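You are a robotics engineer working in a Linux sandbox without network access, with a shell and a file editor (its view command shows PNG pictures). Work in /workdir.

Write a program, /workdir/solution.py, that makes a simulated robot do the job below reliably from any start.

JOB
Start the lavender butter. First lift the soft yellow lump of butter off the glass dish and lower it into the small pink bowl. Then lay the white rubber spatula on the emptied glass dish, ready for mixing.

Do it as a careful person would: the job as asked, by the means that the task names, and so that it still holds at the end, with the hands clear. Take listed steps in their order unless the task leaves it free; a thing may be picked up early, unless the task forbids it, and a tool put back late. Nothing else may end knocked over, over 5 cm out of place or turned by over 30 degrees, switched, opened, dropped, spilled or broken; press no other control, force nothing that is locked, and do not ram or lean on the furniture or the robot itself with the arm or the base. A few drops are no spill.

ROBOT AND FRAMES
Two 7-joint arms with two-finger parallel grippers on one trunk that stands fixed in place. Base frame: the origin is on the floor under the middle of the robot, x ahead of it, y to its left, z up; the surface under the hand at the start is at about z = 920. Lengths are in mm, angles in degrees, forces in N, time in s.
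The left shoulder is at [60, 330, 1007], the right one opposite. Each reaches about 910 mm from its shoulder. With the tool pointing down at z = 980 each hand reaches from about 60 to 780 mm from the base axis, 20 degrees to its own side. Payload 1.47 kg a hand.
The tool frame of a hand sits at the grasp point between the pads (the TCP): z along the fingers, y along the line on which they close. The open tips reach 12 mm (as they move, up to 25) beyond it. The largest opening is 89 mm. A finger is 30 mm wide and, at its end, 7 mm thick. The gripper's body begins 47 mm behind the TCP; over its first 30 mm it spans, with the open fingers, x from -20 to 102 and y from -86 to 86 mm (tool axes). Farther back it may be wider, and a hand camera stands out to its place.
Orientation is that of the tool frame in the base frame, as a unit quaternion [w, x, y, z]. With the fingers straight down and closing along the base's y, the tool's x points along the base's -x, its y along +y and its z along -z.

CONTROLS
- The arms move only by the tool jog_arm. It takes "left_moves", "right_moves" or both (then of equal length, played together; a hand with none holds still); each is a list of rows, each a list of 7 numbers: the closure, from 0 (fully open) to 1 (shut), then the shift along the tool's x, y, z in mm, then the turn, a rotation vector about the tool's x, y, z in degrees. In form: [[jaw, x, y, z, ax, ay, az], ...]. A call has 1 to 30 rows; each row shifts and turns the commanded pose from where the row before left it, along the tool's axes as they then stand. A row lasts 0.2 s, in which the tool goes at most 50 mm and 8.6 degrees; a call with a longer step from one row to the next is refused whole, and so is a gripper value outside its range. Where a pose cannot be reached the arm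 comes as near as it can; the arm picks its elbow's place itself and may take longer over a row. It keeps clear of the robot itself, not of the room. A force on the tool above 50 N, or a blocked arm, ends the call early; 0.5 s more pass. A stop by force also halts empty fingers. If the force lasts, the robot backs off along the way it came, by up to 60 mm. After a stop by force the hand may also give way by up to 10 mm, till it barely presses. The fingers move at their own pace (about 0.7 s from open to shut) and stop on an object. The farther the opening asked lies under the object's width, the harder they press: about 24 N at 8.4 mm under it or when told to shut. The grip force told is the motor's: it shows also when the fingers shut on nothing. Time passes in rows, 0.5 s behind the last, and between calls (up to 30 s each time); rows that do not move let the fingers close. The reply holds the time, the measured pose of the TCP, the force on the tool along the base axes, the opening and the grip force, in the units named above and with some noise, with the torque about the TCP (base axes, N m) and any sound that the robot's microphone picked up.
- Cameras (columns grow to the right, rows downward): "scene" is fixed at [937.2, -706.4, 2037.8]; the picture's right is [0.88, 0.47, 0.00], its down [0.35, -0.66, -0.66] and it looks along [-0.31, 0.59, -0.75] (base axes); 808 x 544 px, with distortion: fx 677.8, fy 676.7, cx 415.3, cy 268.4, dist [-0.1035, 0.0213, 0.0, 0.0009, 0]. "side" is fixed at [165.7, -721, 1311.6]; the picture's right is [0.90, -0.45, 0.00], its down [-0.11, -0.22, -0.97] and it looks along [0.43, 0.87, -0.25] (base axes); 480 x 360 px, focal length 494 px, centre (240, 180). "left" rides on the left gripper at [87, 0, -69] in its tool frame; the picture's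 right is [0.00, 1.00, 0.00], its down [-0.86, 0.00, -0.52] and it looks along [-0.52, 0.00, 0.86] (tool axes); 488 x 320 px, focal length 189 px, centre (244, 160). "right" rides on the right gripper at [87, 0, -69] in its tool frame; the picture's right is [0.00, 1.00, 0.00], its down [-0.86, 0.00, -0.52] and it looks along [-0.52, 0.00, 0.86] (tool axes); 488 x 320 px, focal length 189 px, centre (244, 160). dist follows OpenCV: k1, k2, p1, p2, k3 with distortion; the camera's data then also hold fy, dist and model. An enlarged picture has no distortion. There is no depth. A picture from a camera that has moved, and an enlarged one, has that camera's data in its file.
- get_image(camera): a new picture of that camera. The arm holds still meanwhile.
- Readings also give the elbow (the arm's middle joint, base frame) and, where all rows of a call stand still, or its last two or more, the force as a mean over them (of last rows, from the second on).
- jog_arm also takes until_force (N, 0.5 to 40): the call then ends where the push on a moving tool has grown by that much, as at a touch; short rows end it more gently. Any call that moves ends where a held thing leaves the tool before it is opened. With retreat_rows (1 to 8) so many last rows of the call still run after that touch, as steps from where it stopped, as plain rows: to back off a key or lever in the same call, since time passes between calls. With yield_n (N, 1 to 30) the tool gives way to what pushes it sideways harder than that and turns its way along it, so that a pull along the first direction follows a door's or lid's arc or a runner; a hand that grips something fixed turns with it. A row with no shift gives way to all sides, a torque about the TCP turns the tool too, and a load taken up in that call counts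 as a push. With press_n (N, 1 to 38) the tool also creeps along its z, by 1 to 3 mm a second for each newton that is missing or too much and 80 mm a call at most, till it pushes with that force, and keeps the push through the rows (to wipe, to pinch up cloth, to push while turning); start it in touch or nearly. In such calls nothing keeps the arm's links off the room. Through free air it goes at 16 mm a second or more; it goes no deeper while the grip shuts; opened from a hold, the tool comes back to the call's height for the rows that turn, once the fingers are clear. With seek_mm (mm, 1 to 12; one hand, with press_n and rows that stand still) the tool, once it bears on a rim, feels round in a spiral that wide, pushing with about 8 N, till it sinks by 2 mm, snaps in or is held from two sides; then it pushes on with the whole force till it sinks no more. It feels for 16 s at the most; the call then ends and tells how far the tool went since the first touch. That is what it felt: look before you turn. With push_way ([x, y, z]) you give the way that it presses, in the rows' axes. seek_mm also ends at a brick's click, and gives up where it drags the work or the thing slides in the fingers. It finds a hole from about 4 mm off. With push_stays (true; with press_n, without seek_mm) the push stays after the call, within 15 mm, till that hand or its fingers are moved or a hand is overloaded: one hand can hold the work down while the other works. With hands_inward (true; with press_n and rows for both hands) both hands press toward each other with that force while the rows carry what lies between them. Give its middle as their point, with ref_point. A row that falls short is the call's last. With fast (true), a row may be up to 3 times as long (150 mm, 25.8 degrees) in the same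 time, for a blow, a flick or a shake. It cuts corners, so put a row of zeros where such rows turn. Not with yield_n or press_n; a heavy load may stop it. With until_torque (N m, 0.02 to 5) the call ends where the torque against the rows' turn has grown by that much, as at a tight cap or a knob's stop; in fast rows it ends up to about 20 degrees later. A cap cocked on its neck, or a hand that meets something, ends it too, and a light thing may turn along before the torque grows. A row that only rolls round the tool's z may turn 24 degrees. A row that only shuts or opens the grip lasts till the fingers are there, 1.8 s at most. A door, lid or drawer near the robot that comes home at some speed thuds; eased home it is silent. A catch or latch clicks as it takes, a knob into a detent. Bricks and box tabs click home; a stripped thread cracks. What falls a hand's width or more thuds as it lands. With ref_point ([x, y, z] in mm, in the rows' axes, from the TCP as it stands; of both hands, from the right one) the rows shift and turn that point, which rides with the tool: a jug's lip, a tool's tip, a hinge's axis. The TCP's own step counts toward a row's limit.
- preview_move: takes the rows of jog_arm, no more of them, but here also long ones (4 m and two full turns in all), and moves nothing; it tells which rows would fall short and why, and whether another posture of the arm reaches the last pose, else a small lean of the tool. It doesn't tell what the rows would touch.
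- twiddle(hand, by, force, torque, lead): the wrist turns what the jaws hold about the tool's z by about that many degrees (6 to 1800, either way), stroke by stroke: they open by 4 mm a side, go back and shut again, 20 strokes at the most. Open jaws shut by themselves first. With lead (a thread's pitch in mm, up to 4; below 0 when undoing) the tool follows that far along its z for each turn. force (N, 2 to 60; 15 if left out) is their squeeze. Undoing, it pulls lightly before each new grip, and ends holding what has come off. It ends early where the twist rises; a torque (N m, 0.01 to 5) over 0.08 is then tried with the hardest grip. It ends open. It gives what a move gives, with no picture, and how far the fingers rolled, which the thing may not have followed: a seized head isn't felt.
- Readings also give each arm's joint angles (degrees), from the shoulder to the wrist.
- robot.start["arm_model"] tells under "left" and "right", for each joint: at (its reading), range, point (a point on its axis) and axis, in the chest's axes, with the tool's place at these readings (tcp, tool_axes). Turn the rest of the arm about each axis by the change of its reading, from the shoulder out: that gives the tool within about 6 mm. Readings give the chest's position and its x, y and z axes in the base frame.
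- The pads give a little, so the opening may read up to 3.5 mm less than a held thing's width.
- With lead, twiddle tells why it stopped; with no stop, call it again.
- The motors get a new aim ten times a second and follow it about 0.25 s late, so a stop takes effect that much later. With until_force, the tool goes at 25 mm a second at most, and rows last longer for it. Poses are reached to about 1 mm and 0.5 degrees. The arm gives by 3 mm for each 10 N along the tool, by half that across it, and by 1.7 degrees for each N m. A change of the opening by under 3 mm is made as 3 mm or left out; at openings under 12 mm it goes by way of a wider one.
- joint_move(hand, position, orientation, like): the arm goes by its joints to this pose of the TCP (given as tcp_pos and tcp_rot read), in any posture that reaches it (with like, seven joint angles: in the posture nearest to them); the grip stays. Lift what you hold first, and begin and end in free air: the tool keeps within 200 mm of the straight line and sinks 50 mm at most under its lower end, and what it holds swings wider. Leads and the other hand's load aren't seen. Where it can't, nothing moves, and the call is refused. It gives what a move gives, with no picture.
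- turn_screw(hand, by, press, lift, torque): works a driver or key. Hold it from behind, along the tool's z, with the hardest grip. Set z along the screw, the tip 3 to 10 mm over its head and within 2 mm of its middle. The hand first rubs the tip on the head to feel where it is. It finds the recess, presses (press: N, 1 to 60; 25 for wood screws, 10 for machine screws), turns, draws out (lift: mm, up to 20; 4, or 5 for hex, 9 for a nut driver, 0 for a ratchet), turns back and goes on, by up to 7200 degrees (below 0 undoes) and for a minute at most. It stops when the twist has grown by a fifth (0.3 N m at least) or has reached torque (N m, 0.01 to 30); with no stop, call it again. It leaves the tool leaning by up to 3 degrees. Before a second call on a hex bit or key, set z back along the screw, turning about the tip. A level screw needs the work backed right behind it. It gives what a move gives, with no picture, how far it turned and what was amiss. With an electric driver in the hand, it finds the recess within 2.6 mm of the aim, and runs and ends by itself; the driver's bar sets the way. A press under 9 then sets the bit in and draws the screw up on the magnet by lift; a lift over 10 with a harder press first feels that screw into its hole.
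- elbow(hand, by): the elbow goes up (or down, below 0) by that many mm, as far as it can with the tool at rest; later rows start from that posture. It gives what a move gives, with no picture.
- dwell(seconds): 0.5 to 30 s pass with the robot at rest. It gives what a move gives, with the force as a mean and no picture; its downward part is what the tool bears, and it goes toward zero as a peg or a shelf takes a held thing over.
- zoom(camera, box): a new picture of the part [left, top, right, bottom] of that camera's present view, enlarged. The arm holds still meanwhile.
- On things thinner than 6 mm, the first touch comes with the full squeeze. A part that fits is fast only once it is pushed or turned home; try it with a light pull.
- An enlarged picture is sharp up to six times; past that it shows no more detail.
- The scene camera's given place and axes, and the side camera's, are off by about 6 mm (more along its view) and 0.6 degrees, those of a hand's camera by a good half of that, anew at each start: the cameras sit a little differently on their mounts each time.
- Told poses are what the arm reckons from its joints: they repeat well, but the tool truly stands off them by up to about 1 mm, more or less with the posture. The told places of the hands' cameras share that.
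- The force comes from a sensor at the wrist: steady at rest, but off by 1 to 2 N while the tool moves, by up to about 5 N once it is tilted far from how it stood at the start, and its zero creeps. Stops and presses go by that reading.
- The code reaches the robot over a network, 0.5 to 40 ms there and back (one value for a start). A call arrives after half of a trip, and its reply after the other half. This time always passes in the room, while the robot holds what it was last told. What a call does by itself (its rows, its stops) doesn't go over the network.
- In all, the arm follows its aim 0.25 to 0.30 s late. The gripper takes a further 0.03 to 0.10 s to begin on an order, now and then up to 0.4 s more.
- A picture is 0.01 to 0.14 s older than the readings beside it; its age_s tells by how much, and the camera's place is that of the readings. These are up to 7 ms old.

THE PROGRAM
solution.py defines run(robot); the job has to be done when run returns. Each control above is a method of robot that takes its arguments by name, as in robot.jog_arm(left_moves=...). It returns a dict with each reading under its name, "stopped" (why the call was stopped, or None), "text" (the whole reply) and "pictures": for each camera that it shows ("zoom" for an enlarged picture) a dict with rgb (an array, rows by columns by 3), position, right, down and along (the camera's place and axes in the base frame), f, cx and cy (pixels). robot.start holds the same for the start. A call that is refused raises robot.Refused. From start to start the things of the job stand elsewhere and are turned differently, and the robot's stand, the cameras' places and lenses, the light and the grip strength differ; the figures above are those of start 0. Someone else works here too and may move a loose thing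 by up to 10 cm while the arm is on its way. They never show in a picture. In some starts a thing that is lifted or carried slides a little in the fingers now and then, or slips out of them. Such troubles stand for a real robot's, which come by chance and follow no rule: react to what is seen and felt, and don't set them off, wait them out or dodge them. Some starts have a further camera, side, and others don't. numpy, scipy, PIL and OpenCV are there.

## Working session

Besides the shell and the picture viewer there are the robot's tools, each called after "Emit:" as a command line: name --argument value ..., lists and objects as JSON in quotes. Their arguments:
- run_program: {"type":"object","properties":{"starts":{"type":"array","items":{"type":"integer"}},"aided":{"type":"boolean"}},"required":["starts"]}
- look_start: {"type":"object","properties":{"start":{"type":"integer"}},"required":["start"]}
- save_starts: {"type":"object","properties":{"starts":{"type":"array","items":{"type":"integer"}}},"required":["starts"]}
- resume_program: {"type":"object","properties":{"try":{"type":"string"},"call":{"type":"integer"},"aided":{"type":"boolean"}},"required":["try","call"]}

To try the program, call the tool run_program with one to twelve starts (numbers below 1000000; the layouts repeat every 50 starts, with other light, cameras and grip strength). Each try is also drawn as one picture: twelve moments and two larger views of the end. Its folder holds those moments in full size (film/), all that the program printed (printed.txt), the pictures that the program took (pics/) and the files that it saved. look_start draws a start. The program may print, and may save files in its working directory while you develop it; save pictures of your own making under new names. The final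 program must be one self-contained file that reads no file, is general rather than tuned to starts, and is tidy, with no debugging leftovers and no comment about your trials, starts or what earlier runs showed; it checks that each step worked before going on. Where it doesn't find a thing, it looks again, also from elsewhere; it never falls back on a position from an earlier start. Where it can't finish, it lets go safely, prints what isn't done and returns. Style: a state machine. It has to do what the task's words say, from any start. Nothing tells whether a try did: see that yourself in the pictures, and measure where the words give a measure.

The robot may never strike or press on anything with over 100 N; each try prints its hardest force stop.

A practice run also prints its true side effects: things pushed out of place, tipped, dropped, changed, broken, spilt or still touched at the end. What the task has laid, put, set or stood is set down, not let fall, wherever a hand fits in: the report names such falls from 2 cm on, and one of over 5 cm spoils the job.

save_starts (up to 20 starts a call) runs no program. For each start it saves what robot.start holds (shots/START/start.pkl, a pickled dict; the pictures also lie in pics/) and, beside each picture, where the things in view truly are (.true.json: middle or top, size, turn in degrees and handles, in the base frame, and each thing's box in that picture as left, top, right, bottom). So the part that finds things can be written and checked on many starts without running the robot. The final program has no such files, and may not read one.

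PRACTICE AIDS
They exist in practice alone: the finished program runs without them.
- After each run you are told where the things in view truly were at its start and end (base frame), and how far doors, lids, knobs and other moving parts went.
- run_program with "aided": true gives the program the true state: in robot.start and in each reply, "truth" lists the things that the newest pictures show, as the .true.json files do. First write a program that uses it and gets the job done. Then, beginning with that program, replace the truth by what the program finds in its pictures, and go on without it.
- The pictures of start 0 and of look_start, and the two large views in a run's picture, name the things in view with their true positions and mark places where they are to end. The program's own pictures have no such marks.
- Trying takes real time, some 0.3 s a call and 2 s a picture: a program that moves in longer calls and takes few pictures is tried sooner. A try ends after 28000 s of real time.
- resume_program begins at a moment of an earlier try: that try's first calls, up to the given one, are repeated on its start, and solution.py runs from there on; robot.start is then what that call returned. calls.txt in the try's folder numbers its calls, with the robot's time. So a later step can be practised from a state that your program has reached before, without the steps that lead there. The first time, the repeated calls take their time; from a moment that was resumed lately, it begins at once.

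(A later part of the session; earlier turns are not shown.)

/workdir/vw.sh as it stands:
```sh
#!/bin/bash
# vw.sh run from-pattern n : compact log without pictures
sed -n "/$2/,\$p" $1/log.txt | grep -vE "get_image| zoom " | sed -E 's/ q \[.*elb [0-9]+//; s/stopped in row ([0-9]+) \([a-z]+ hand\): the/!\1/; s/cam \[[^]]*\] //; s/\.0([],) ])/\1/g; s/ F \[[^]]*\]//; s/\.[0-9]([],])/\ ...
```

Emit:
run_program --starts '[171,221,203,208,213,218]' --aided true

```text
start 171: the program ran to its end; ended at 265 s after 167 calls; force stops 0; side effects: none; picture: runs/022_start171/film.png
truly, at the start (base frame, mm): butter lump middle [486.0, -26.0, 938.0]; pink bowl top [534.0, 208.0, 927.0], turned 90.0 degrees; rubber spatula middle [660.0, -9.0, 928.0], turned 92.0 degrees; glass dish middle [485.0, -24.0, 935.0], turned 76.0 degrees; jar cap middle [575.0, -209.0, 1032.0], turned 117.0 degrees; lavender sprig middle [473.0, -212.0, 924.0], turned -176.0 degrees; teaspoon middle [375.0, 67.0, 928.0], turned -83.0 degrees; lavender jar middle [575.0, -209.0, 976.0], turned 117.0 degrees; small bowl middle [534.0, 208.0, 957.0], turned 90.0 degrees; dish towel middle [499.0, -304.0, 938.0], its own corners [[574.0, -267.0, 934.0], [573.0, -338.0, 927.0], [592.0, -337.0, 939.0], [604.0, -289.0, 926.0]], 20% lying open; corn cob middle [478.0, 498.0, 1077.0], turned -90.0 degrees; chicken drumstick middle [629.0, 447.0, 1066.0]; corn cob middle [554.0, 526.0, 1076.0], turned 90.0 degrees
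truly, at the end (base frame, mm): butter lump middle [524.0, 208.0, 947.0]; pink bowl top [534.0, 208.0, 927.0], turned 90.0 degrees; rubber spatula middle [484.0, -23.0, 954.0], turned 69.0 degrees; glass dish middle [474.0, -29.0, 935.0], turned 90.0 degrees; corn cob middle [478.0, 498.0, 1077.0], turned -90.0 degrees; corn cob middle [554.0, 526.0, 1076.0], turned 90.0 degrees; grill plate middle [592.0, 528.0, 1048.0], turned 90.0 degrees; chicken drumstick middle [629.0, 447.0, 1066.0]; chicken thigh middle [652.0, 618.0, 1066.0]; electric grill middle [592.0, 528.0, 980.0], turned 90.0 degrees; chicken thigh middle [702.0, 441.0, 1065.0]; dish towel middle [499.0, -304.0, 938.0], its own corners [[574.0, -267.0, 934.0], [573.0, -338.0, 927.0], [592.0, -337.0, 939.0], [604.0, -289.0, 926.0]], 20% lying open; chicken drumstick middle [709.0, 552.0, 1066.0]; jar cap middle [575.0, -209.0, 1032.0], turned 117.0 degrees; large mug middle [676.0, -360.0, 982.0], turned -54.0 degrees; lavender sprig middle [473.0, -212.0, 924.0], turned -176.0 degrees
LOWER_BUTTER: the butter slipped out of the fingers
TAKE_SPATULA: the fingers closed on no spatula
LAY_SPATULA: the spatula slipped out of the fingers
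LAY_SPATULA: the spatula slipped out of the fingers

start 221: the program ran to its end; ended at 238 s after 148 calls; force stops 0; side effects: none; picture: runs/022_start221/film.png
truly, at the start (base frame, mm): butter lump middle [486.0, -26.0, 938.0]; pink bowl top [534.0, 208.0, 927.0], turned 90.0 degrees; rubber spatula middle [660.0, -9.0, 928.0], turned 92.0 degrees; glass dish middle [485.0, -24.0, 935.0], turned 76.0 degrees; jar cap middle [575.0, -209.0, 1032.0], turned 117.0 degrees; lavender sprig middle [473.0, -212.0, 924.0], turned -176.0 degrees; lavender jar middle [575.0, -209.0, 976.0], turned 117.0 degrees; teaspoon middle [375.0, 67.0, 928.0], turned -83.0 degrees; dish towel middle [499.0, -304.0, 938.0], its own corners [[574.0, -267.0, 934.0], [573.0, -338.0, 927.0], [592.0, -337.0, 939.0], [604.0, -290.0, 926.0]], 20% lying open; small bowl middle [534.0, 208.0, 957.0], turned 90.0 degrees; corn cob middle [478.0, 498.0, 1077.0], turned -90.0 degrees; chicken drumstick middle [629.0, 446.0, 1066.0]; corn cob middle [554.0, 526.0, 1076.0], turned 90.0 degrees; lavender sprig middle [683.0, -275.0, 924.0], turned -170.0 degrees; large mug middle [676.0, -360.0, 982.0], turned -54.0 degrees
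truly, at the end (base frame, mm): butter lump middle [530.0, 209.0, 944.0]; pink bowl top [534.0, 209.0, 927.0], turned 89.0 degrees; rubber spatula middle [479.0, -20.0, 954.0], turned 150.0 degrees; glass dish middle [485.0, -24.0, 935.0], turned 76.0 degrees; corn cob middle [478.0, 498.0, 1077.0], turned -90.0 degrees; corn cob middle [554.0, 526.0, 1076.0], turned 90.0 degrees; grill plate middle [592.0, 528.0, 1048.0], turned 90.0 degrees; chicken drumstick middle [629.0, 446.0, 1066.0]; chicken thigh middle [653.0, 618.0, 1066.0]; electric grill middle [592.0, 528.0, 980.0], turned 90.0 degrees; chicken thigh middle [702.0, 441.0, 1065.0]; dish towel middle [499.0, -304.0, 938.0], its own corners [[574.0, -267.0, 934.0], [573.0, -338.0, 927.0], [592.0, -337.0, 939.0], [604.0, -290.0, 926.0]], 20% lying open; chicken drumstick middle [709.0, 552.0, 1066.0]; jar cap middle [575.0, -209.0, 1032.0], turned 117.0 degrees; large mug middle [676.0, -360.0, 982.0], turned -54.0 degrees; small bowl middle [534.0, 209.0, 957.0], turned 89.0 degrees
LOWER_BUTTER: the butter slipped out of the fingers
LAY_SPATULA: the spatula slipped out of the fingers

start 203: the program ran to its end; ended at 226 s after 147 calls; force stops 0; side effects: none; picture: runs/022_start203/film.png
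truly, at the start (base frame, mm): butter lump middle [536.0, -26.0, 938.0]; pink bowl top [514.0, 244.0, 927.0], turned -12.0 degrees; rubber spatula middle [798.0, 1.0, 928.0], turned 143.0 degrees; glass dish middle [535.0, -24.0, 935.0], turned 76.0 degrees; teaspoon middle [425.0, 67.0, 928.0], turned -83.0 degrees; jar cap middle [625.0, -209.0, 1032.0], turned 117.0 degrees; lavender sprig middle [523.0, -212.0, 924.0], turned -176.0 degrees; small bowl middle [514.0, 244.0, 957.0], turned -12.0 degrees; lavender jar middle [625.0, -209.0, 976.0], turned 117.0 degrees
truly, at the end (base frame, mm): butter lump middle [511.0, 252.0, 946.0]; pink bowl top [514.0, 244.0, 927.0], turned -12.0 degrees; rubber spatula middle [538.0, -14.0, 953.0], turned -150.0 degrees; glass dish middle [535.0, -24.0, 935.0], turned 76.0 degrees; corn cob middle [528.0, 498.0, 1077.0], turned -90.0 degrees; corn cob middle [604.0, 526.0, 1076.0], turned 90.0 degrees; grill plate middle [642.0, 528.0, 1048.0], turned 90.0 degrees; chicken drumstick middle [679.0, 447.0, 1066.0]; dish towel middle [549.0, -304.0, 938.0], its own corners [[624.0, -267.0, 934.0], [623.0, -338.0, 927.0], [642.0, -337.0, 939.0], [654.0, -289.0, 926.0]], 20% lying open; chicken thigh middle [702.0, 618.0, 1066.0]; small bowl middle [514.0, 244.0, 957.0], turned -12.0 degrees; electric grill middle [642.0, 528.0, 980.0], turned 90.0 degrees; jar cap middle [625.0, -209.0, 1032.0], turned 117.0 degrees; chicken thigh middle [752.0, 441.0, 1065.0]; chicken drumstick middle [759.0, 553.0, 1066.0]
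LOWER_BUTTER: the butter slipped out of the fingers
LAY_SPATULA: the spatula slipped out of the fingers

start 208: the program ran to its end; ended at 284 s after 172 calls; force stops 0; side effects: none; picture: runs/022_start208/film.png
truly, at the start (base frame, mm): butter lump middle [515.0, -99.0, 938.0]; pink bowl top [520.0, 154.0, 927.0], turned -167.0 degrees; rubber spatula middle [804.0, 46.0, 928.0], turned 97.0 degrees; glass dish middle [514.0, -97.0, 935.0], turned 90.0 degrees; jar cap middle [575.0, -259.0, 1032.0], turned 117.0 degrees; small bowl middle [520.0, 154.0, 957.0], turned -167.0 degrees; corn cob middle [478.0, 448.0, 1077.0], turned -90.0 degrees; lavender sprig middle [473.0, -262.0, 924.0], turned -176.0 degrees; teaspoon middle [375.0, 17.0, 928.0], turned -83.0 degrees; lavender jar middle [575.0, -259.0, 976.0], turned 117.0 degrees; corn cob middle [554.0, 476.0, 1076.0], turned 90.0 degrees; dish towel middle [499.0, -354.0, 938.0], its own corners [[574.0, -317.0, 934.0], [573.0, -388.0, 927.0], [592.0, -387.0, 939.0], [604.0, -339.0, 926.0]], 20% lying open; chicken drumstick middle [629.0, 397.0, 1066.0]; grill plate middle [592.0, 478.0, 1048.0], turned 90.0 degrees; chicken thigh middle [702.0, 391.0, 1065.0]
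truly, at the end (base frame, mm): butter lump middle [516.0, 140.0, 946.0]; pink bowl top [520.0, 154.0, 927.0], turned -167.0 degrees; rubber spatula middle [518.0, -92.0, 953.0], turned 40.0 degrees; glass dish middle [516.0, -93.0, 935.0], turned 88.0 degrees; corn cob middle [478.0, 448.0, 1077.0], turned -90.0 degrees; corn cob middle [554.0, 476.0, 1076.0], turned 90.0 degrees; grill plate middle [592.0, 478.0, 1048.0], turned 90.0 degrees; chicken drumstick middle [629.0, 397.0, 1066.0]; chicken thigh middle [652.0, 568.0, 1066.0]; jar cap middle [575.0, -259.0, 1032.0], turned 117.0 degrees; dish towel middle [499.0, -354.0, 938.0], its own corners [[574.0, -317.0, 934.0], [573.0, -388.0, 927.0], [592.0, -387.0, 939.0], [604.0, -339.0, 926.0]], 20% lying open; electric grill middle [592.0, 478.0, 980.0], turned 90.0 degrees; chicken drumstick middle [709.0, 502.0, 1066.0]; chicken thigh middle [702.0, 391.0, 1065.0]; lavender sprig middle [473.0, -262.0, 924.0], turned -176.0 degrees; lavender jar middle [575.0, -259.0, 976.0], turned 117.0 degrees
LOWER_BUTTER: the butter slipped out of the fingers
LAY_SPATULA: the spatula slipped out of the fingers

start 213: the program ran to its end; ended at 333 s after 193 calls; force stops 0; side effects: rubber spatula was let fall 5 cm into its place; picture: runs/022_start213/film.png
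truly, at the start (base frame, mm): butter lump middle [486.0, -76.0, 938.0]; pink bowl top [501.0, 179.0, 927.0], turned 75.0 degrees; rubber spatula middle [796.0, 102.0, 928.0], turned 21.0 degrees; glass dish middle [485.0, -74.0, 935.0], turned 76.0 degrees; small bowl middle [501.0, 179.0, 957.0], turned 75.0 degrees; corn cob middle [478.0, 448.0, 1077.0], turned -90.0 degrees; teaspoon middle [375.0, 17.0, 928.0], turned -83.0 degrees; corn cob middle [554.0, 476.0, 1076.0], turned 90.0 degrees; chicken drumstick middle [629.0, 396.0, 1066.0]; jar cap middle [575.0, -259.0, 1032.0], turned 117.0 degrees; lavender sprig middle [473.0, -262.0, 924.0], turned -176.0 degrees; grill plate middle [592.0, 478.0, 1048.0], turned 90.0 degrees
truly, at the end (base frame, mm): butter lump middle [500.0, 186.0, 947.0]; rubber spatula middle [566.0, -27.0, 950.0], turned -25.0 degrees; glass dish middle [485.0, -74.0, 935.0], turned 76.0 degrees; corn cob middle [478.0, 448.0, 1077.0], turned -90.0 degrees; corn cob middle [554.0, 476.0, 1076.0], turned 90.0 degrees; grill plate middle [592.0, 478.0, 1048.0], turned 90.0 degrees; chicken drumstick middle [629.0, 396.0, 1066.0]; chicken thigh middle [653.0, 568.0, 1066.0]; jar cap middle [575.0, -259.0, 1032.0], turned 117.0 degrees; dish towel middle [499.0, -354.0, 938.0], its own corners [[574.0, -317.0, 934.0], [573.0, -388.0, 927.0], [592.0, -387.0, 939.0], [604.0, -340.0, 926.0]], 20% lying open; electric grill middle [592.0, 478.0, 980.0], turned 90.0 degrees; chicken drumstick middle [709.0, 502.0, 1066.0]; chicken thigh middle [702.0, 391.0, 1065.0]; lavender sprig middle [473.0, -262.0, 924.0], turned -176.0 degrees; lavender jar middle [575.0, -259.0, 976.0], turned 117.0 degrees; large mug middle [676.0, -410.0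, 982.0], turned -54.0 degrees
LOWER_BUTTER: the butter slipped out of the fingers
LAY_SPATULA: the spatula slipped out of the fingers
TAKE_SPATULA: there is no safe way to the spatula
TAKE_SPATULA: there is no safe way to the spatula
TAKE_SPATULA: there is no safe way to the spatula
TAKE_SPATULA: there is no safe way to the spatula
TAKE_SPATULA: there is no safe way to the spatula
TAKE_SPATULA: there is no safe way to the spatula
TAKE_SPATULA: there is no safe way to the spatula
TAKE_SPATULA: there is no safe way to the spatula
TAKE_SPATULA: there is no safe way to the spatula
TAKE_SPATULA: there is no safe way to the spatula
TAKE_SPATULA: there is no safe way to the spatula
Not done: the spatula is not on the dish.

start 218: the program ran to its end; ended at 262 s after 170 calls; force stops 0; side effects: butter dish was pushed out of place; picture: runs/022_start218/film.png
truly, at the start (base frame, mm): butter lump middle [536.0, -26.0, 938.0]; pink bowl top [573.0, 242.0, 927.0], turned 175.0 degrees; rubber spatula middle [741.0, -65.0, 928.0], turned -94.0 degrees; glass dish middle [535.0, -24.0, 935.0], turned 76.0 degrees; jar cap middle [625.0, -209.0, 1032.0], turned 117.0 degrees; teaspoon middle [425.0, 67.0, 928.0], turned -83.0 degrees; lavender sprig middle [523.0, -212.0, 924.0], turned -176.0 degrees; small bowl middle [573.0, 242.0, 957.0], turned 175.0 degrees; lavender jar middle [625.0, -209.0, 976.0], turned 117.0 degrees; dish towel middle [549.0, -304.0, 938.0], its own corners [[624.0, -267.0, 934.0], [623.0, -338.0, 927.0], [642.0, -337.0, 939.0], [654.0, -290.0, 926.0]], 20% lying open; corn cob middle [528.0, 498.0, 1077.0], turned -90.0 degrees; corn cob middle [604.0, 526.0, 1076.0], turned 90.0 degrees; chicken drumstick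 middle [679.0, 446.0, 1066.0]
truly, at the end (base frame, mm): butter lump middle [559.0, 234.0, 948.0]; rubber spatula middle [464.0, -118.0, 953.0], turned 30.0 degrees; glass dish middle [475.0, -108.0, 935.0], turned 67.0 degrees; corn cob middle [528.0, 498.0, 1077.0], turned -90.0 degrees; corn cob middle [604.0, 526.0, 1076.0], turned 90.0 degrees; grill plate middle [642.0, 528.0, 1048.0], turned 90.0 degrees; chicken drumstick middle [679.0, 446.0, 1066.0]; dish towel middle [549.0, -304.0, 938.0], its own corners [[624.0, -267.0, 934.0], [623.0, -338.0, 927.0], [642.0, -337.0, 939.0], [654.0, -290.0, 926.0]], 20% lying open; chicken thigh middle [703.0, 618.0, 1066.0]; electric grill middle [642.0, 528.0, 980.0], turned 90.0 degrees; chicken thigh middle [752.0, 441.0, 1065.0]; jar cap middle [625.0, -209.0, 1032.0], turned 117.0 degrees; small bowl middle [573.0, 245.0, 957.0], turned 178.0 degrees; chicken drumstick middle [759.0, 552.0, 1066.0]
LOWER_BUTTER: the butter slipped out of the fingers
LAY_SPATULA: the spatula slipped out of the fingers
```

```bash
cd /workdir && ./vw.sh runs/022_start218 "DROP spatula" 110
```

```text
DROP spatula at 120
108 t180.1 jog l n15 f ask0 [646, -16, 1026] [-44, 39, 0] w 0 22.2 
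   TRUE rubber spatula [645, -10, 940] -50 8 [920, 960]
109 t181.2 jog l n3 f ask0 [646, -16, 1026] [-44, 39, 0] w 0 22.6 
PRINT LAY_SPATULA: the spatula slipped out of the fingers
110 t182.3 jog l n3 f ask0 [646, -16, 1026] [-44, 39, 0] w 0 23.4 
111 t183.6 jog l n2 f ask17 [646, -16, 1026] [-44, 39, 0] w 16.8 0 
112 t184.6 jog l n2 f ask17 [645, -16, 1041] [-44, 39, 0] w 16.8 0.2 
113 t185.7 jog l n2 f ask34 [645, -16, 1040] [-44, 39, 0] w 33.9 0.1 
114 t186.6 jog l n2 f ask34 [645, -16, 1054] [-44, 39, 0] w 33.9 0 
115 t187.7 jog l n2 f ask51 [645, -17, 1054] [-44, 39, 0] w 50.7 0.1 
116 t188.7 jog l n2 f ask51 [646, -16, 1068] [-44, 39, 0] w 50.7 0 
117 t189.6 jog l n1 f ask66 [646, -16, 1068] [-44, 39, 0] w 66.1 0 
118 t191.3 jog l n6 f ask66 [646, -17, 1239] [-44, 39, 0] w 66.1 0 
119 t194.1 joi l n1 f ask89 [369, 470, 1279] [115, -20, 0] w 66.1 0 
120 t195.2 jog l n1 f ask89 [369, 470, 1280] [115, -20, 0] w 88.8 0 
   find dish 140 ([526, -31, 922], 0, 0.85)
   find bowl 140 ([563, 239, 994], 0, 0.61)
   find butter 140 ([535, 228, 940], 168, 1)
   find spatula 140 ([652, -8, 956], 320, 0.89)
   plan right [663, -17, 977] -40 15 open 50 along 12  cost 2.3 2.6 room 35 17 top 1280 stretch 615 cpu 0.9
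124 t203.8 jog r n26 f ask89 [646, -5, 1050] [-39, 14, 0] w 88.8 0.3 
   find spatula 140 ([644, -12, 956], 311, 0.79)
   find dish 40 ([533, -28, 922], 0, 0.88)
   plan right [654, -23, 978] -49 25 open 50 along 12  cost 1.3 6.3 room 35 6 top 1051 stretch 607 cpu 0.9
126 t207.5 jog r n4 f ask89 [632, 0, 1044] [-48, 25, -0] w 88.8 0.1 
   find spatula 140 ([642, -12, 942], 310, 0.93)
   find dish 40 ([533, -27, 922], 0, 0.85)
   plan right [653, -23, 962] -26 30 open 62 along 12  cost 3.7 9.5 room 35 0 top 1044 stretch 549 cpu 0.6
128 t212.3 jog r n5 f ask89 [618, -6, 1027] [-26, 29, 0] w 88.8 0 
   find spatula 140 ([643, -12, 942], 310, 0.92)
   find dish 40 ([535, -28, 922], 0, 0.89)
   plan right [654, -23, 962] -26 30 open 62 along 12  cost 3.5 9.7 room 35 -1 top 1028 stretch 550 cpu 0.5
130 t215.1 jog r n1 f ask62 [619, -6, 1025] [-25, 30, -0] w 61.9 0 
131 t218.2 jog r n13 f4 ask62 [653, -23, 974] [-26, 29, 0] w 61.9 0 
132 t220.9 jog r n18 f2.5 ask62 [653, -23, 948] [-26, 29, 0] w 61.9 0.2 !11 forc
   felt None -13.8 pitch 30
133 t222.8 jog r n7 f ask62 [619, -6, 1027] [-25, 30, -0] w 61.9 0.1 
   find spatula 140 ([643, -12, 942], 310, 0.94)
   find dish 40 ([533, -27, 922], 0, 0.66)
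135 t225.1 jog r n1 f ask62 [620, -7, 1027] [-26, 29, -0] w 61.9 0.1 
136 t228.3 jog r n13 f4 ask62 [653, -22, 974] [-25, 30, 0] w 61.9 0 
137 t231 jog r n18 f2.5 ask62 [653, -22, 948] [-25, 30, 0] w 61.9 0.1 !11 forc
   felt None -13.6 pitch 30
138 t231.7 jog r n1 f ask62 [653, -22, 952] [-25, 30, 0] w 61.9 0.1 
139 t233 jog r n1 f ask0 [653, -22, 954] [-25, 30, 0] w 10.1 28 
   TRUE rubber spatula [640, -15, 940] -25 8 [920, 960]
   TRUE glass dish [475, -108, 935] 67 0 [920, 951]
140 t236.1 jog r n12 f ask0 [685, 47, 1024] [-25, 30, 0] w 10.1 27.6 
   TRUE rubber spatula [668, 56, 1008] -26 8 [988, 1029]
   plan right [544, -21, 980] 30 31 open 35 along 0  cost 0.8 0 room 35 35 top 1024 stretch 411 cpu 0.0
141 t238.7 jog r n10 f ask0 [543, -20, 1008] [29, 30, -0] w 10.1 27.5 
   TRUE rubber spatula [526, -30, 992] 30 8 [972, 1011]
   find dish 140 None
143 t240.3 jog r n5 f ask0 [544, -19, 1078] [29, 30, -0] w 10.1 27.8 
   TRUE rubber spatula [524, -31, 1061] 30 8 [1042, 1081]
145 t241.8 jog r n5 f ask0 [543, -19, 1008] [29, 30, -0] w 10.1 27.8 
   TRUE rubber spatula [524, -30, 991] 30 8 [972, 1010]
   find dish 140 None
   find dish 140 ([470, -100, 922], 0, 0.76)
   find dish 140 ([467, -117, 922], 0, 0.64)
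   plan right [481, -94, 980] 30 31 open 35 along 0  cost 0.3 0 room 35 35 top 1008 stretch 326 cpu 0.0
150 t243.6 jog r n5 f ask0 [480, -94, 1007] [29, 30, -0] w 9.5 28.2 
   TRUE rubber spatula [457, -107, 988] 30 7 [969, 1006]
   find dish 140 ([478, -111, 922], 0, 0.64)
   plan right [489, -105, 980] 30 31 open 35 along 0  cost 0.1 0 room 35 35 top 1008 stretch 328 cpu 0.0
152 t244.6 jog r n2 f ask0 [488, -104, 1008] [30, 30, 0] w 9.5 28.1 
   TRUE rubber spatula [464, -118, 989] 30 7 [970, 1008]
   find dish 140 ([478, -111, 922], 0, 0.52)
   plan right [489, -105, 980] 30 31 open 35 along 0  cost 0.1 0 room 35 35 top 1008 stretch 328 cpu 0.0
154 t245.5 jog r n1 f ask0 [489, -106, 1008] [29, 30, -0] w 9.5 28.5 
155 t246.8 jog r n4 f4 ask0 [488, -103, 991] [29, 30, -0] w 9.5 27.8 
   TRUE rubber spatula [465, -117, 972] 30 7 [953, 991]
156 t248.3 jog r n18 f2.5 ask0 [489, -104, 984] [29, 30, 0] w 9.5 28 !5 force
   TRUE rubber spatula [465, -117, 964] 30 7 [946, 982]
157 t249.3 jog r n15 f2.5 ask0 [489, -103, 982] [29, 30, 0] w 9.5 28.1 !2 force
   felt spatula 2.8 pitch 31
   find dish 140 ([478, -111, 922], 0, 0.47)
159 t250.5 jog r n2 f ask26 [488, -104, 983] [29, 30, -0] w 26.9 0.1 
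   TRUE rubber spatula [464, -118, 953] 30 1 [947, 959]
160 t251.4 jog r n2 f ask26 [488, -103, 997] [29, 30, -0] w 26.9 0 
161 t252.6 jog r n2 f ask44 [488, -103, 997] [29, 30, -0] w 43.7 0.1 
162 t253.5 jog r n2 f ask44 [488, -103, 1012] [30, 30, -0] w 43.7 0.1 
163 t254.8 jog r n2 f ask61 [488, -103, 1012] [29, 30, -0] w 60.8 0 
164 t255.9 jog r n2 f ask61 [488, -104, 1025] [29, 30, 0] w 60.8 0 
165 t258 jog r n8 f ask61 [488, -104, 1239] [29, 30, 0] w 60.8 0.1 
166 t260.8 joi r n1 f ask89 [369, -470, 1280] [-115, -20, 0] w 60.8 0 
167 t261.7 jog r n1 f ask89 [369, -470, 1280] [-115, -20, 0] w 88.8 0.1 
   find dish 140 ([467, -115, 922], 0, 0.56)
   find bowl 140 ([563, 239, 994], 0, 0.63)
   find butter 140 ([534, 227, 940], 171, 1)
   find spatula 140 ([460, -123, 956], 31, 0.85)
END []
```

View /workdir/runs/022_start218/film.png

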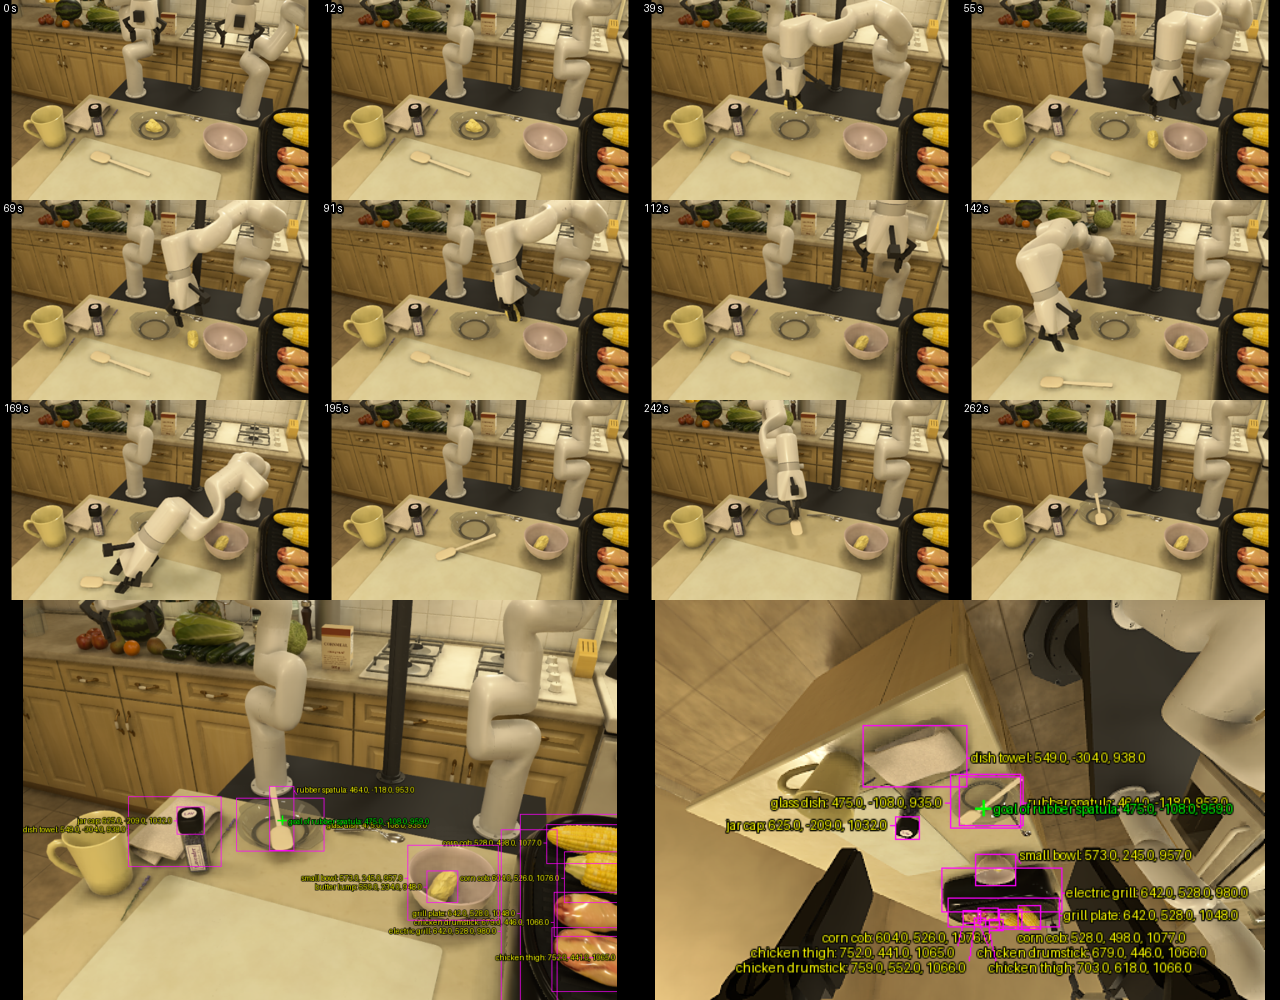

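```bash
cd /workdir && ./vw.sh runs/022_start213 "DROP spatula" 40; ./vw.sh runs/022_start171 "DROP butter" 400 | grep -nE "plan|PRINT|DROP|felt|TRUE (glass|rubber)" | tail -42
```

```text
DROP spatula at 120
90 t145.7 jog l n21 f ask0 [577, -36, 1025] [-21, 35, 0] w 0 16.5 
   TRUE rubber spatula [566, -27, 950] -25 22 [918, 982]
91 t146.9 jog l n3 f ask0 [577, -36, 1025] [-21, 35, 0] w 0 16.2 
PRINT LAY_SPATULA: the spatula slipped out of the fingers
92 t148 jog l n3 f ask0 [577, -36, 1025] [-21, 35, 0] w 0 16.8 
93 t149.2 jog l n2 f ask17 [577, -36, 1025] [-21, 35, 0] w 16.8 0 
94 t150.2 jog l n2 f ask17 [577, -36, 1038] [-21, 35, 0] w 16.8 0 
95 t151.3 jog l n2 f ask34 [578, -35, 1038] [-21, 35, 0] w 34 0 
96 t152.3 jog l n2 f ask34 [578, -35, 1053] [-21, 35, 0] w 34 0 
97 t153.4 jog l n2 f ask51 [578, -35, 1053] [-21, 35, 0] w 50.8 0 
98 t154.4 jog l n2 f ask51 [578, -35, 1067] [-21, 35, 0] w 50.8 0 
99 t155.4 jog l n1 f ask66 [578, -35, 1067] [-21, 35, 0] w 66 0 
100 t157.3 jog l n6 f ask66 [577, -34, 1240] [-21, 35, 0] w 66 0 
101 t160.1 joi l n1 f ask89 [370, 470, 1280] [114, -20, 0] w 66 0 
102 t161.8 jog l n1 f ask89 [370, 470, 1280] [115, -20, 0] w 88.8 0.1 
   find dish 140 ([471, -91, 922], 0, 0.91)
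   find bowl 140 ([485, 164, 994], 0, 0.47)
   find butter 140 ([462, 177, 940], 177, 1)
   find spatula 140 ([567, -51, 956], 335, 0.79)
   plan right [580, -57, 978] -25 25 open 50 along 12  cost 2.7 6.8 room 35 5 top 1280 stretch 490 cpu 1.0
106 t170 jog r n24 f ask89 [549, -42, 1046] [-25, 25, -0] w 88.8 0 
   find spatula 140 ([563, -26, 942], 333, 0.8)
   find dish 40 ([485, -76, 922], 0, 0.87)
108 t176.5 jog r n13 f ask89 [458, -90, 1162] [31, 30, 0] w 88.8 0 
   find spatula 140 ([566, -27, 942], 333, 0.78)
   find dish 40 ([488, -76, 922], 0, 0.83)
PRINT TAKE_SPATULA: there is no safe way to the spatula
110 t179.1 jog r n1 f ask89 [458, -90, 1162] [31, 30, 0] w 88.8 0 
111 t180.3 jog r n3 f ask89 [459, -90, 1240] [31, 30, 0] w 88.8 0 
112 t182.8 joi r n1 f ask89 [369, -470, 1279] [-115, -20, 0] w 88.8 0.1 
   find dish 140 ([471, -91, 922], 0, 0.92)
   find bowl 140 ([485, 164, 994], 0, 0.46)
   find butter 140 ([462, 177, 940], 174, 1)
   find spatula 140 ([554, -43, 942], 335, 0.82)
116 t191.3 jog r n28 f ask89 [449, -104, 1162] [30, 29, -0] w 88.8 0.1 
   find spatula 140 ([567, -24, 942], 331, 0.76)
   find dish 40 ([485, -76, 922], 0, 0.78)
PRINT TAKE_SPATULA: there is no safe way to the spatula
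118 t193.9 jog r n1 f ask89 [449, -104, 1162] [30, 30, -0] w 88.8 0 
1:DROP butter at 74
9:PRINT LOWER_BUTTER: the butter slipped out of the fingers
25:   plan left [567, 118, 941] 111 20 open 77 along 0  cost 5.8 5.1 room 24 12 top 1280 stretch 568 cpu 0.1
29:   plan left [563, 134, 939] 114 30 open 84.5 along 0  cost 9.3 4.5 room 26 12 top 1015 stretch 590 cpu 0.1
33:   plan left [563, 135, 939] 111 30 open 84.5 along 0  cost 9.3 3.2 room 30 15 top 1013 stretch 585 cpu 0.1
37:   felt None 0.1 pitch 30
51:   plan left [532, 212, 956] 0 0 open 55 along 0  cost 1 0.1 room 35 32 top 1054 stretch 455 cpu 0.1
55:   plan left [543, 210, 956] 0 0 open 55 along 0  cost 0 0 room 35 35 top 1054 stretch 465 cpu 0.0
59:   plan left [542, 208, 956] 0 0 open 55 along 0  cost 0 0 room 35 35 top 1054 stretch 464 cpu 0.0
66:   felt butter -0.8 pitch 0
83:   plan left [665, -5, 948] -88 5 open 50 along 12  cost 2.6 0.3 room 35 29 top 1280 stretch 632 cpu 0.7
87:   plan left [661, -5, 948] -88 5 open 50 along 12  cost 0.3 0.6 room 35 26 top 1023 stretch 628 cpu 0.6
90:   plan left [661, -4, 948] -88 5 open 50 along 12  cost 0.3 0.6 room 35 26 top 1023 stretch 628 cpu 0.6
93:   TRUE rubber spatula [745, 2, 928] 80 1 [922, 934]
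95:   felt None 0.2 pitch 5
103:PRINT TAKE_SPATULA: the fingers closed on no spatula
113:   plan right [754, 9, 950] 68 30 open 56 along 12  cost 4.8 0.1 room 35 32 top 1280 stretch 628 cpu 0.8
117:   plan right [747, 20, 950] 68 30 open 56 along 12  cost 2.6 0 room 35 35 top 1017 stretch 625 cpu 0.6
120:   plan right [747, 20, 950] 68 30 open 56 along 12  cost 2.5 0 room 35 35 top 1015 stretch 625 cpu 1.3
124:   felt None -0.1 pitch 30
128:   TRUE rubber spatula [740, 3, 928] 70 1 [922, 934]
130:   TRUE rubber spatula [729, 0, 1000] 69 1 [994, 1005]
131:   plan right [500, -24, 980] 40 30 open 35 along 0  cost 1 0 room 35 35 top 1026 stretch 378 cpu 0.0
132:DROP spatula at 159
134:   TRUE rubber spatula [632, -15, 927] 56 2 [920, 935]
136:PRINT LAY_SPATULA: the spatula slipped out of the fingers
152:   plan right [649, -21, 960] -124 0 open 50 along 12  cost 1.7 0.3 room 35 29 top 1280 stretch 622 cpu 0.6
156:   plan right [638, -15, 960] -124 0 open 50 along 12  cost 0 2.7 room 35 16 top 1035 stretch 615 cpu 0.5
160:   plan right [635, -16, 960] -124 0 open 50 along 12  cost 0 3 room 35 15 top 1035 stretch 613 cpu 0.6
164:   felt None -12.9 pitch 0
171:   felt None -13 pitch 0
175:   TRUE rubber spatula [641, -33, 989] 56 33 [925, 1053]
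176:   plan right [496, -17, 976] -110 0 open 35 along 0  cost 0.4 0 room 35 35 top 1022 stretch 509 cpu 0.0
178:   TRUE rubber spatula [494, -17, 975] 69 17 [939, 1011]
179:   TRUE glass dish [474, -29, 935] 90 0 [920, 951]
181:   plan right [481, -21, 976] -110 0 open 35 along 0  cost 0 0 room 35 35 top 1004 stretch 495 cpu 0.0
183:   TRUE rubber spatula [480, -22, 975] 69 16 [941, 1009]
185:   plan right [481, -21, 976] -110 0 open 35 along 0  cost 0 0 room 35 35 top 1004 stretch 495 cpu 0.0
188:   TRUE rubber spatula [480, -20, 961] 69 6 [945, 977]
190:   TRUE rubber spatula [484, -23, 954] 69 1 [949, 958]
192:PRINT LAY_SPATULA: the spatula slipped out of the fingers
```

View /workdir/runs/022_start213/film.png

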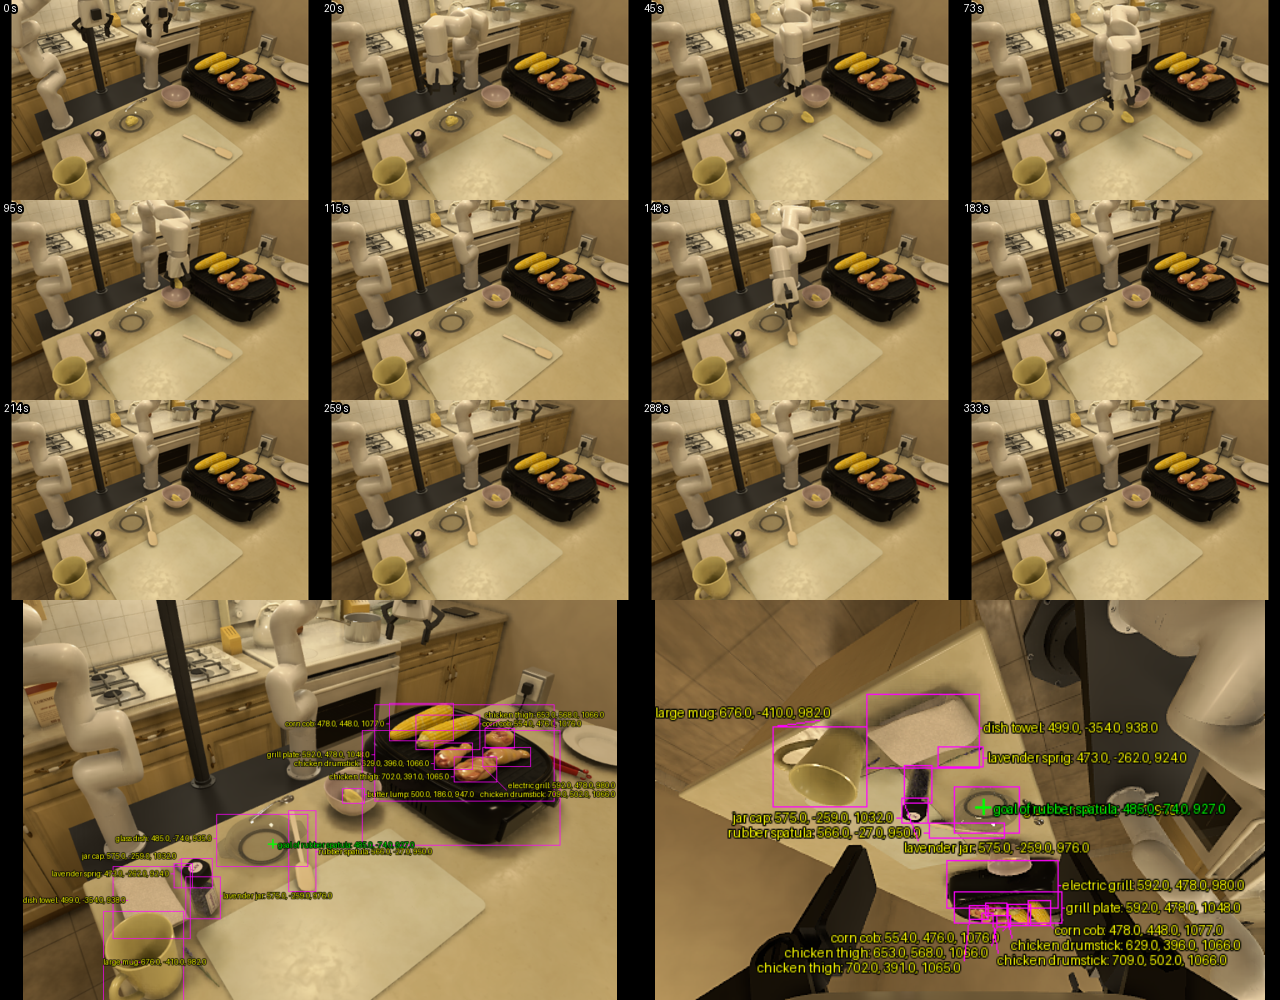

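```bash
cd /workdir && ./vw.sh runs/022_start171 "DROP spatula" 90 | tail -62; ls runs/022_start171/pics | tail -12
```

```text
127 t206.7 jog r n1 f ask89 [369, -469, 1279] [-115, -20, -0] w 88.7 0 
   find dish 140 ([490, -32, 922], 0, 0.97)
   find bowl 140 ([540, 197, 994], 0, 0.89)
   find butter 140 ([526, 201, 940], 42, 1)
   find spatula 140 ([642, -31, 942], 56, 0.77)
   plan right [649, -21, 960] -124 0 open 50 along 12  cost 1.7 0.3 room 35 29 top 1280 stretch 622 cpu 0.6
131 t216.3 jog r n27 f ask89 [635, -28, 1035] [-123, 0, 0] w 88.7 0 
   find spatula 140 ([631, -24, 942], 56, 0.83)
   find dish 40 ([491, -26, 922], 0, 0.83)
   plan right [638, -15, 960] -124 0 open 50 along 12  cost 0 2.7 room 35 16 top 1035 stretch 615 cpu 0.5
133 t219 jog r n1 f ask89 [629, -19, 1034] [-123, 0, 0] w 88.7 0.1 
   find spatula 140 ([628, -26, 942], 56, 0.85)
   find dish 40 ([490, -28, 922], 0, 0.83)
   plan right [635, -16, 960] -124 0 open 50 along 12  cost 0 3 room 35 15 top 1035 stretch 613 cpu 0.6
135 t222.2 jog r n1 f ask50 [630, -18, 1034] [-124, -0, -0] w 50 0 
136 t225.3 jog r n13 f4 ask50 [635, -17, 972] [-123, -0, 0] w 50 0 
137 t228 jog r n18 f2.5 ask50 [635, -16, 946] [-123, -0, 0] w 50 0.5 !11 forc
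   felt None -12.9 pitch 0
138 t229.9 jog r n7 f ask50 [629, -19, 1034] [-123, -0, 0] w 50 0 
   find spatula 140 ([628, -27, 942], 56, 0.83)
   find dish 40 ([491, -28, 922], 0, 0.83)
140 t232 jog r n1 f ask50 [630, -18, 1034] [-123, -0, 0] w 50 0.3 
141 t235.1 jog r n13 f4 ask50 [634, -17, 972] [-124, 0, -0] w 50 0 
142 t237.9 jog r n18 f2.5 ask50 [635, -16, 946] [-124, 0, -0] w 50 0 !11 forc
   felt None -13 pitch 0
143 t238.6 jog r n1 f ask50 [634, -16, 950] [-124, 0, -0] w 50 0 
144 t239.8 jog r n1 f ask0 [634, -16, 950] [-124, 0, -0] w 11.2 28 
145 t241.7 jog r n7 f ask0 [643, -30, 1021] [-124, 0, -0] w 11.2 27.8 
   TRUE rubber spatula [641, -33, 989] 56 33 [925, 1053]
   plan right [496, -17, 976] -110 0 open 35 along 0  cost 0.4 0 room 35 35 top 1022 stretch 509 cpu 0.0
146 t244.1 jog r n9 f ask0 [495, -17, 1004] [-110, 0, -0] w 11.2 27.4 
   TRUE rubber spatula [494, -17, 975] 69 17 [939, 1011]
   TRUE glass dish [474, -29, 935] 90 0 [920, 951]
   find dish 140 ([476, -32, 922], 0, 0.73)
   plan right [481, -21, 976] -110 0 open 35 along 0  cost 0 0 room 35 35 top 1004 stretch 495 cpu 0.0
148 t245.1 jog r n2 f ask0 [480, -21, 1004] [-110, -0, -0] w 11.2 28.5 
   TRUE rubber spatula [480, -22, 975] 69 16 [941, 1009]
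   find dish 140 ([476, -32, 922], 0, 0.68)
   plan right [481, -21, 976] -110 0 open 35 along 0  cost 0 0 room 35 35 top 1004 stretch 495 cpu 0.0
150 t245.9 jog r n1 f ask0 [480, -21, 1004] [-110, -0, -0] w 11.2 28 
151 t247.3 jog r n4 f4 ask0 [480, -20, 988] [-110, 0, -0] w 11.2 27.8 
   TRUE rubber spatula [480, -20, 961] 69 6 [945, 977]
152 t248.2 jog r n18 f2.5 ask0 [480, -20, 980] [-110, 0, -0] w 0 22.8 !3 held 
   TRUE rubber spatula [484, -23, 954] 69 1 [949, 958]
153 t249.3 jog r n3 f ask0 [480, -20, 980] [-110, 0, -0] w 0 23.3 
PRINT LAY_SPATULA: the spatula slipped out of the fingers
154 t250.4 jog r n3 f ask0 [480, -20, 980] [-110, 0, -0] w 0 22.9 
155 t251.8 jog r n2 f ask17 [480, -20, 981] [-110, 0, -0] w 16.7 0.1 
156 t252.7 jog r n2 f ask17 [480, -20, 994] [-110, 0, -0] w 16.7 0 
157 t253.8 jog r n2 f ask34 [480, -20, 994] [-110, 0, -0] w 34 0.1 
158 t254.8 jog r n2 f ask34 [480, -21, 1009] [-110, -0, 0] w 34 0 
159 t255.9 jog r n2 f ask51 [480, -21, 1009] [-110, -0, 0] w 50.8 0.1 
160 t256.8 jog r n2 f ask51 [480, -20, 1023] [-110, -0, 0] w 50.8 0 
161 t257.8 jog r n1 f ask66 [480, -20, 1023] [-110, -0, 0] w 66.1 0 
162 t260 jog r n8 f ask66 [458, -37, 1240] [-110, -0, 0] w 66.1 0 
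163 t262.8 joi r n1 f ask89 [370, -469, 1280] [-115, -19, 0] w 66.1 0 
164 t264.7 jog r n1 f ask89 [369, -470, 1280] [-115, -19, 0] w 88.7 0 
   find dish 140 ([479, -37, 922], 0, 0.85)
   find bowl 140 ([540, 197, 994], 0, 0.89)
   find butter 140 ([526, 202, 940], 39, 1)
   find spatula 140 ([490, -30, 956], 68, 0.92)
END []
166_right.json
166_right.png
175_right.json
175_right.png
178_right.json
178_right.png
195_scene.json
195_scene.png
196_left.json
196_left.png
197_right.json
197_right.png
```

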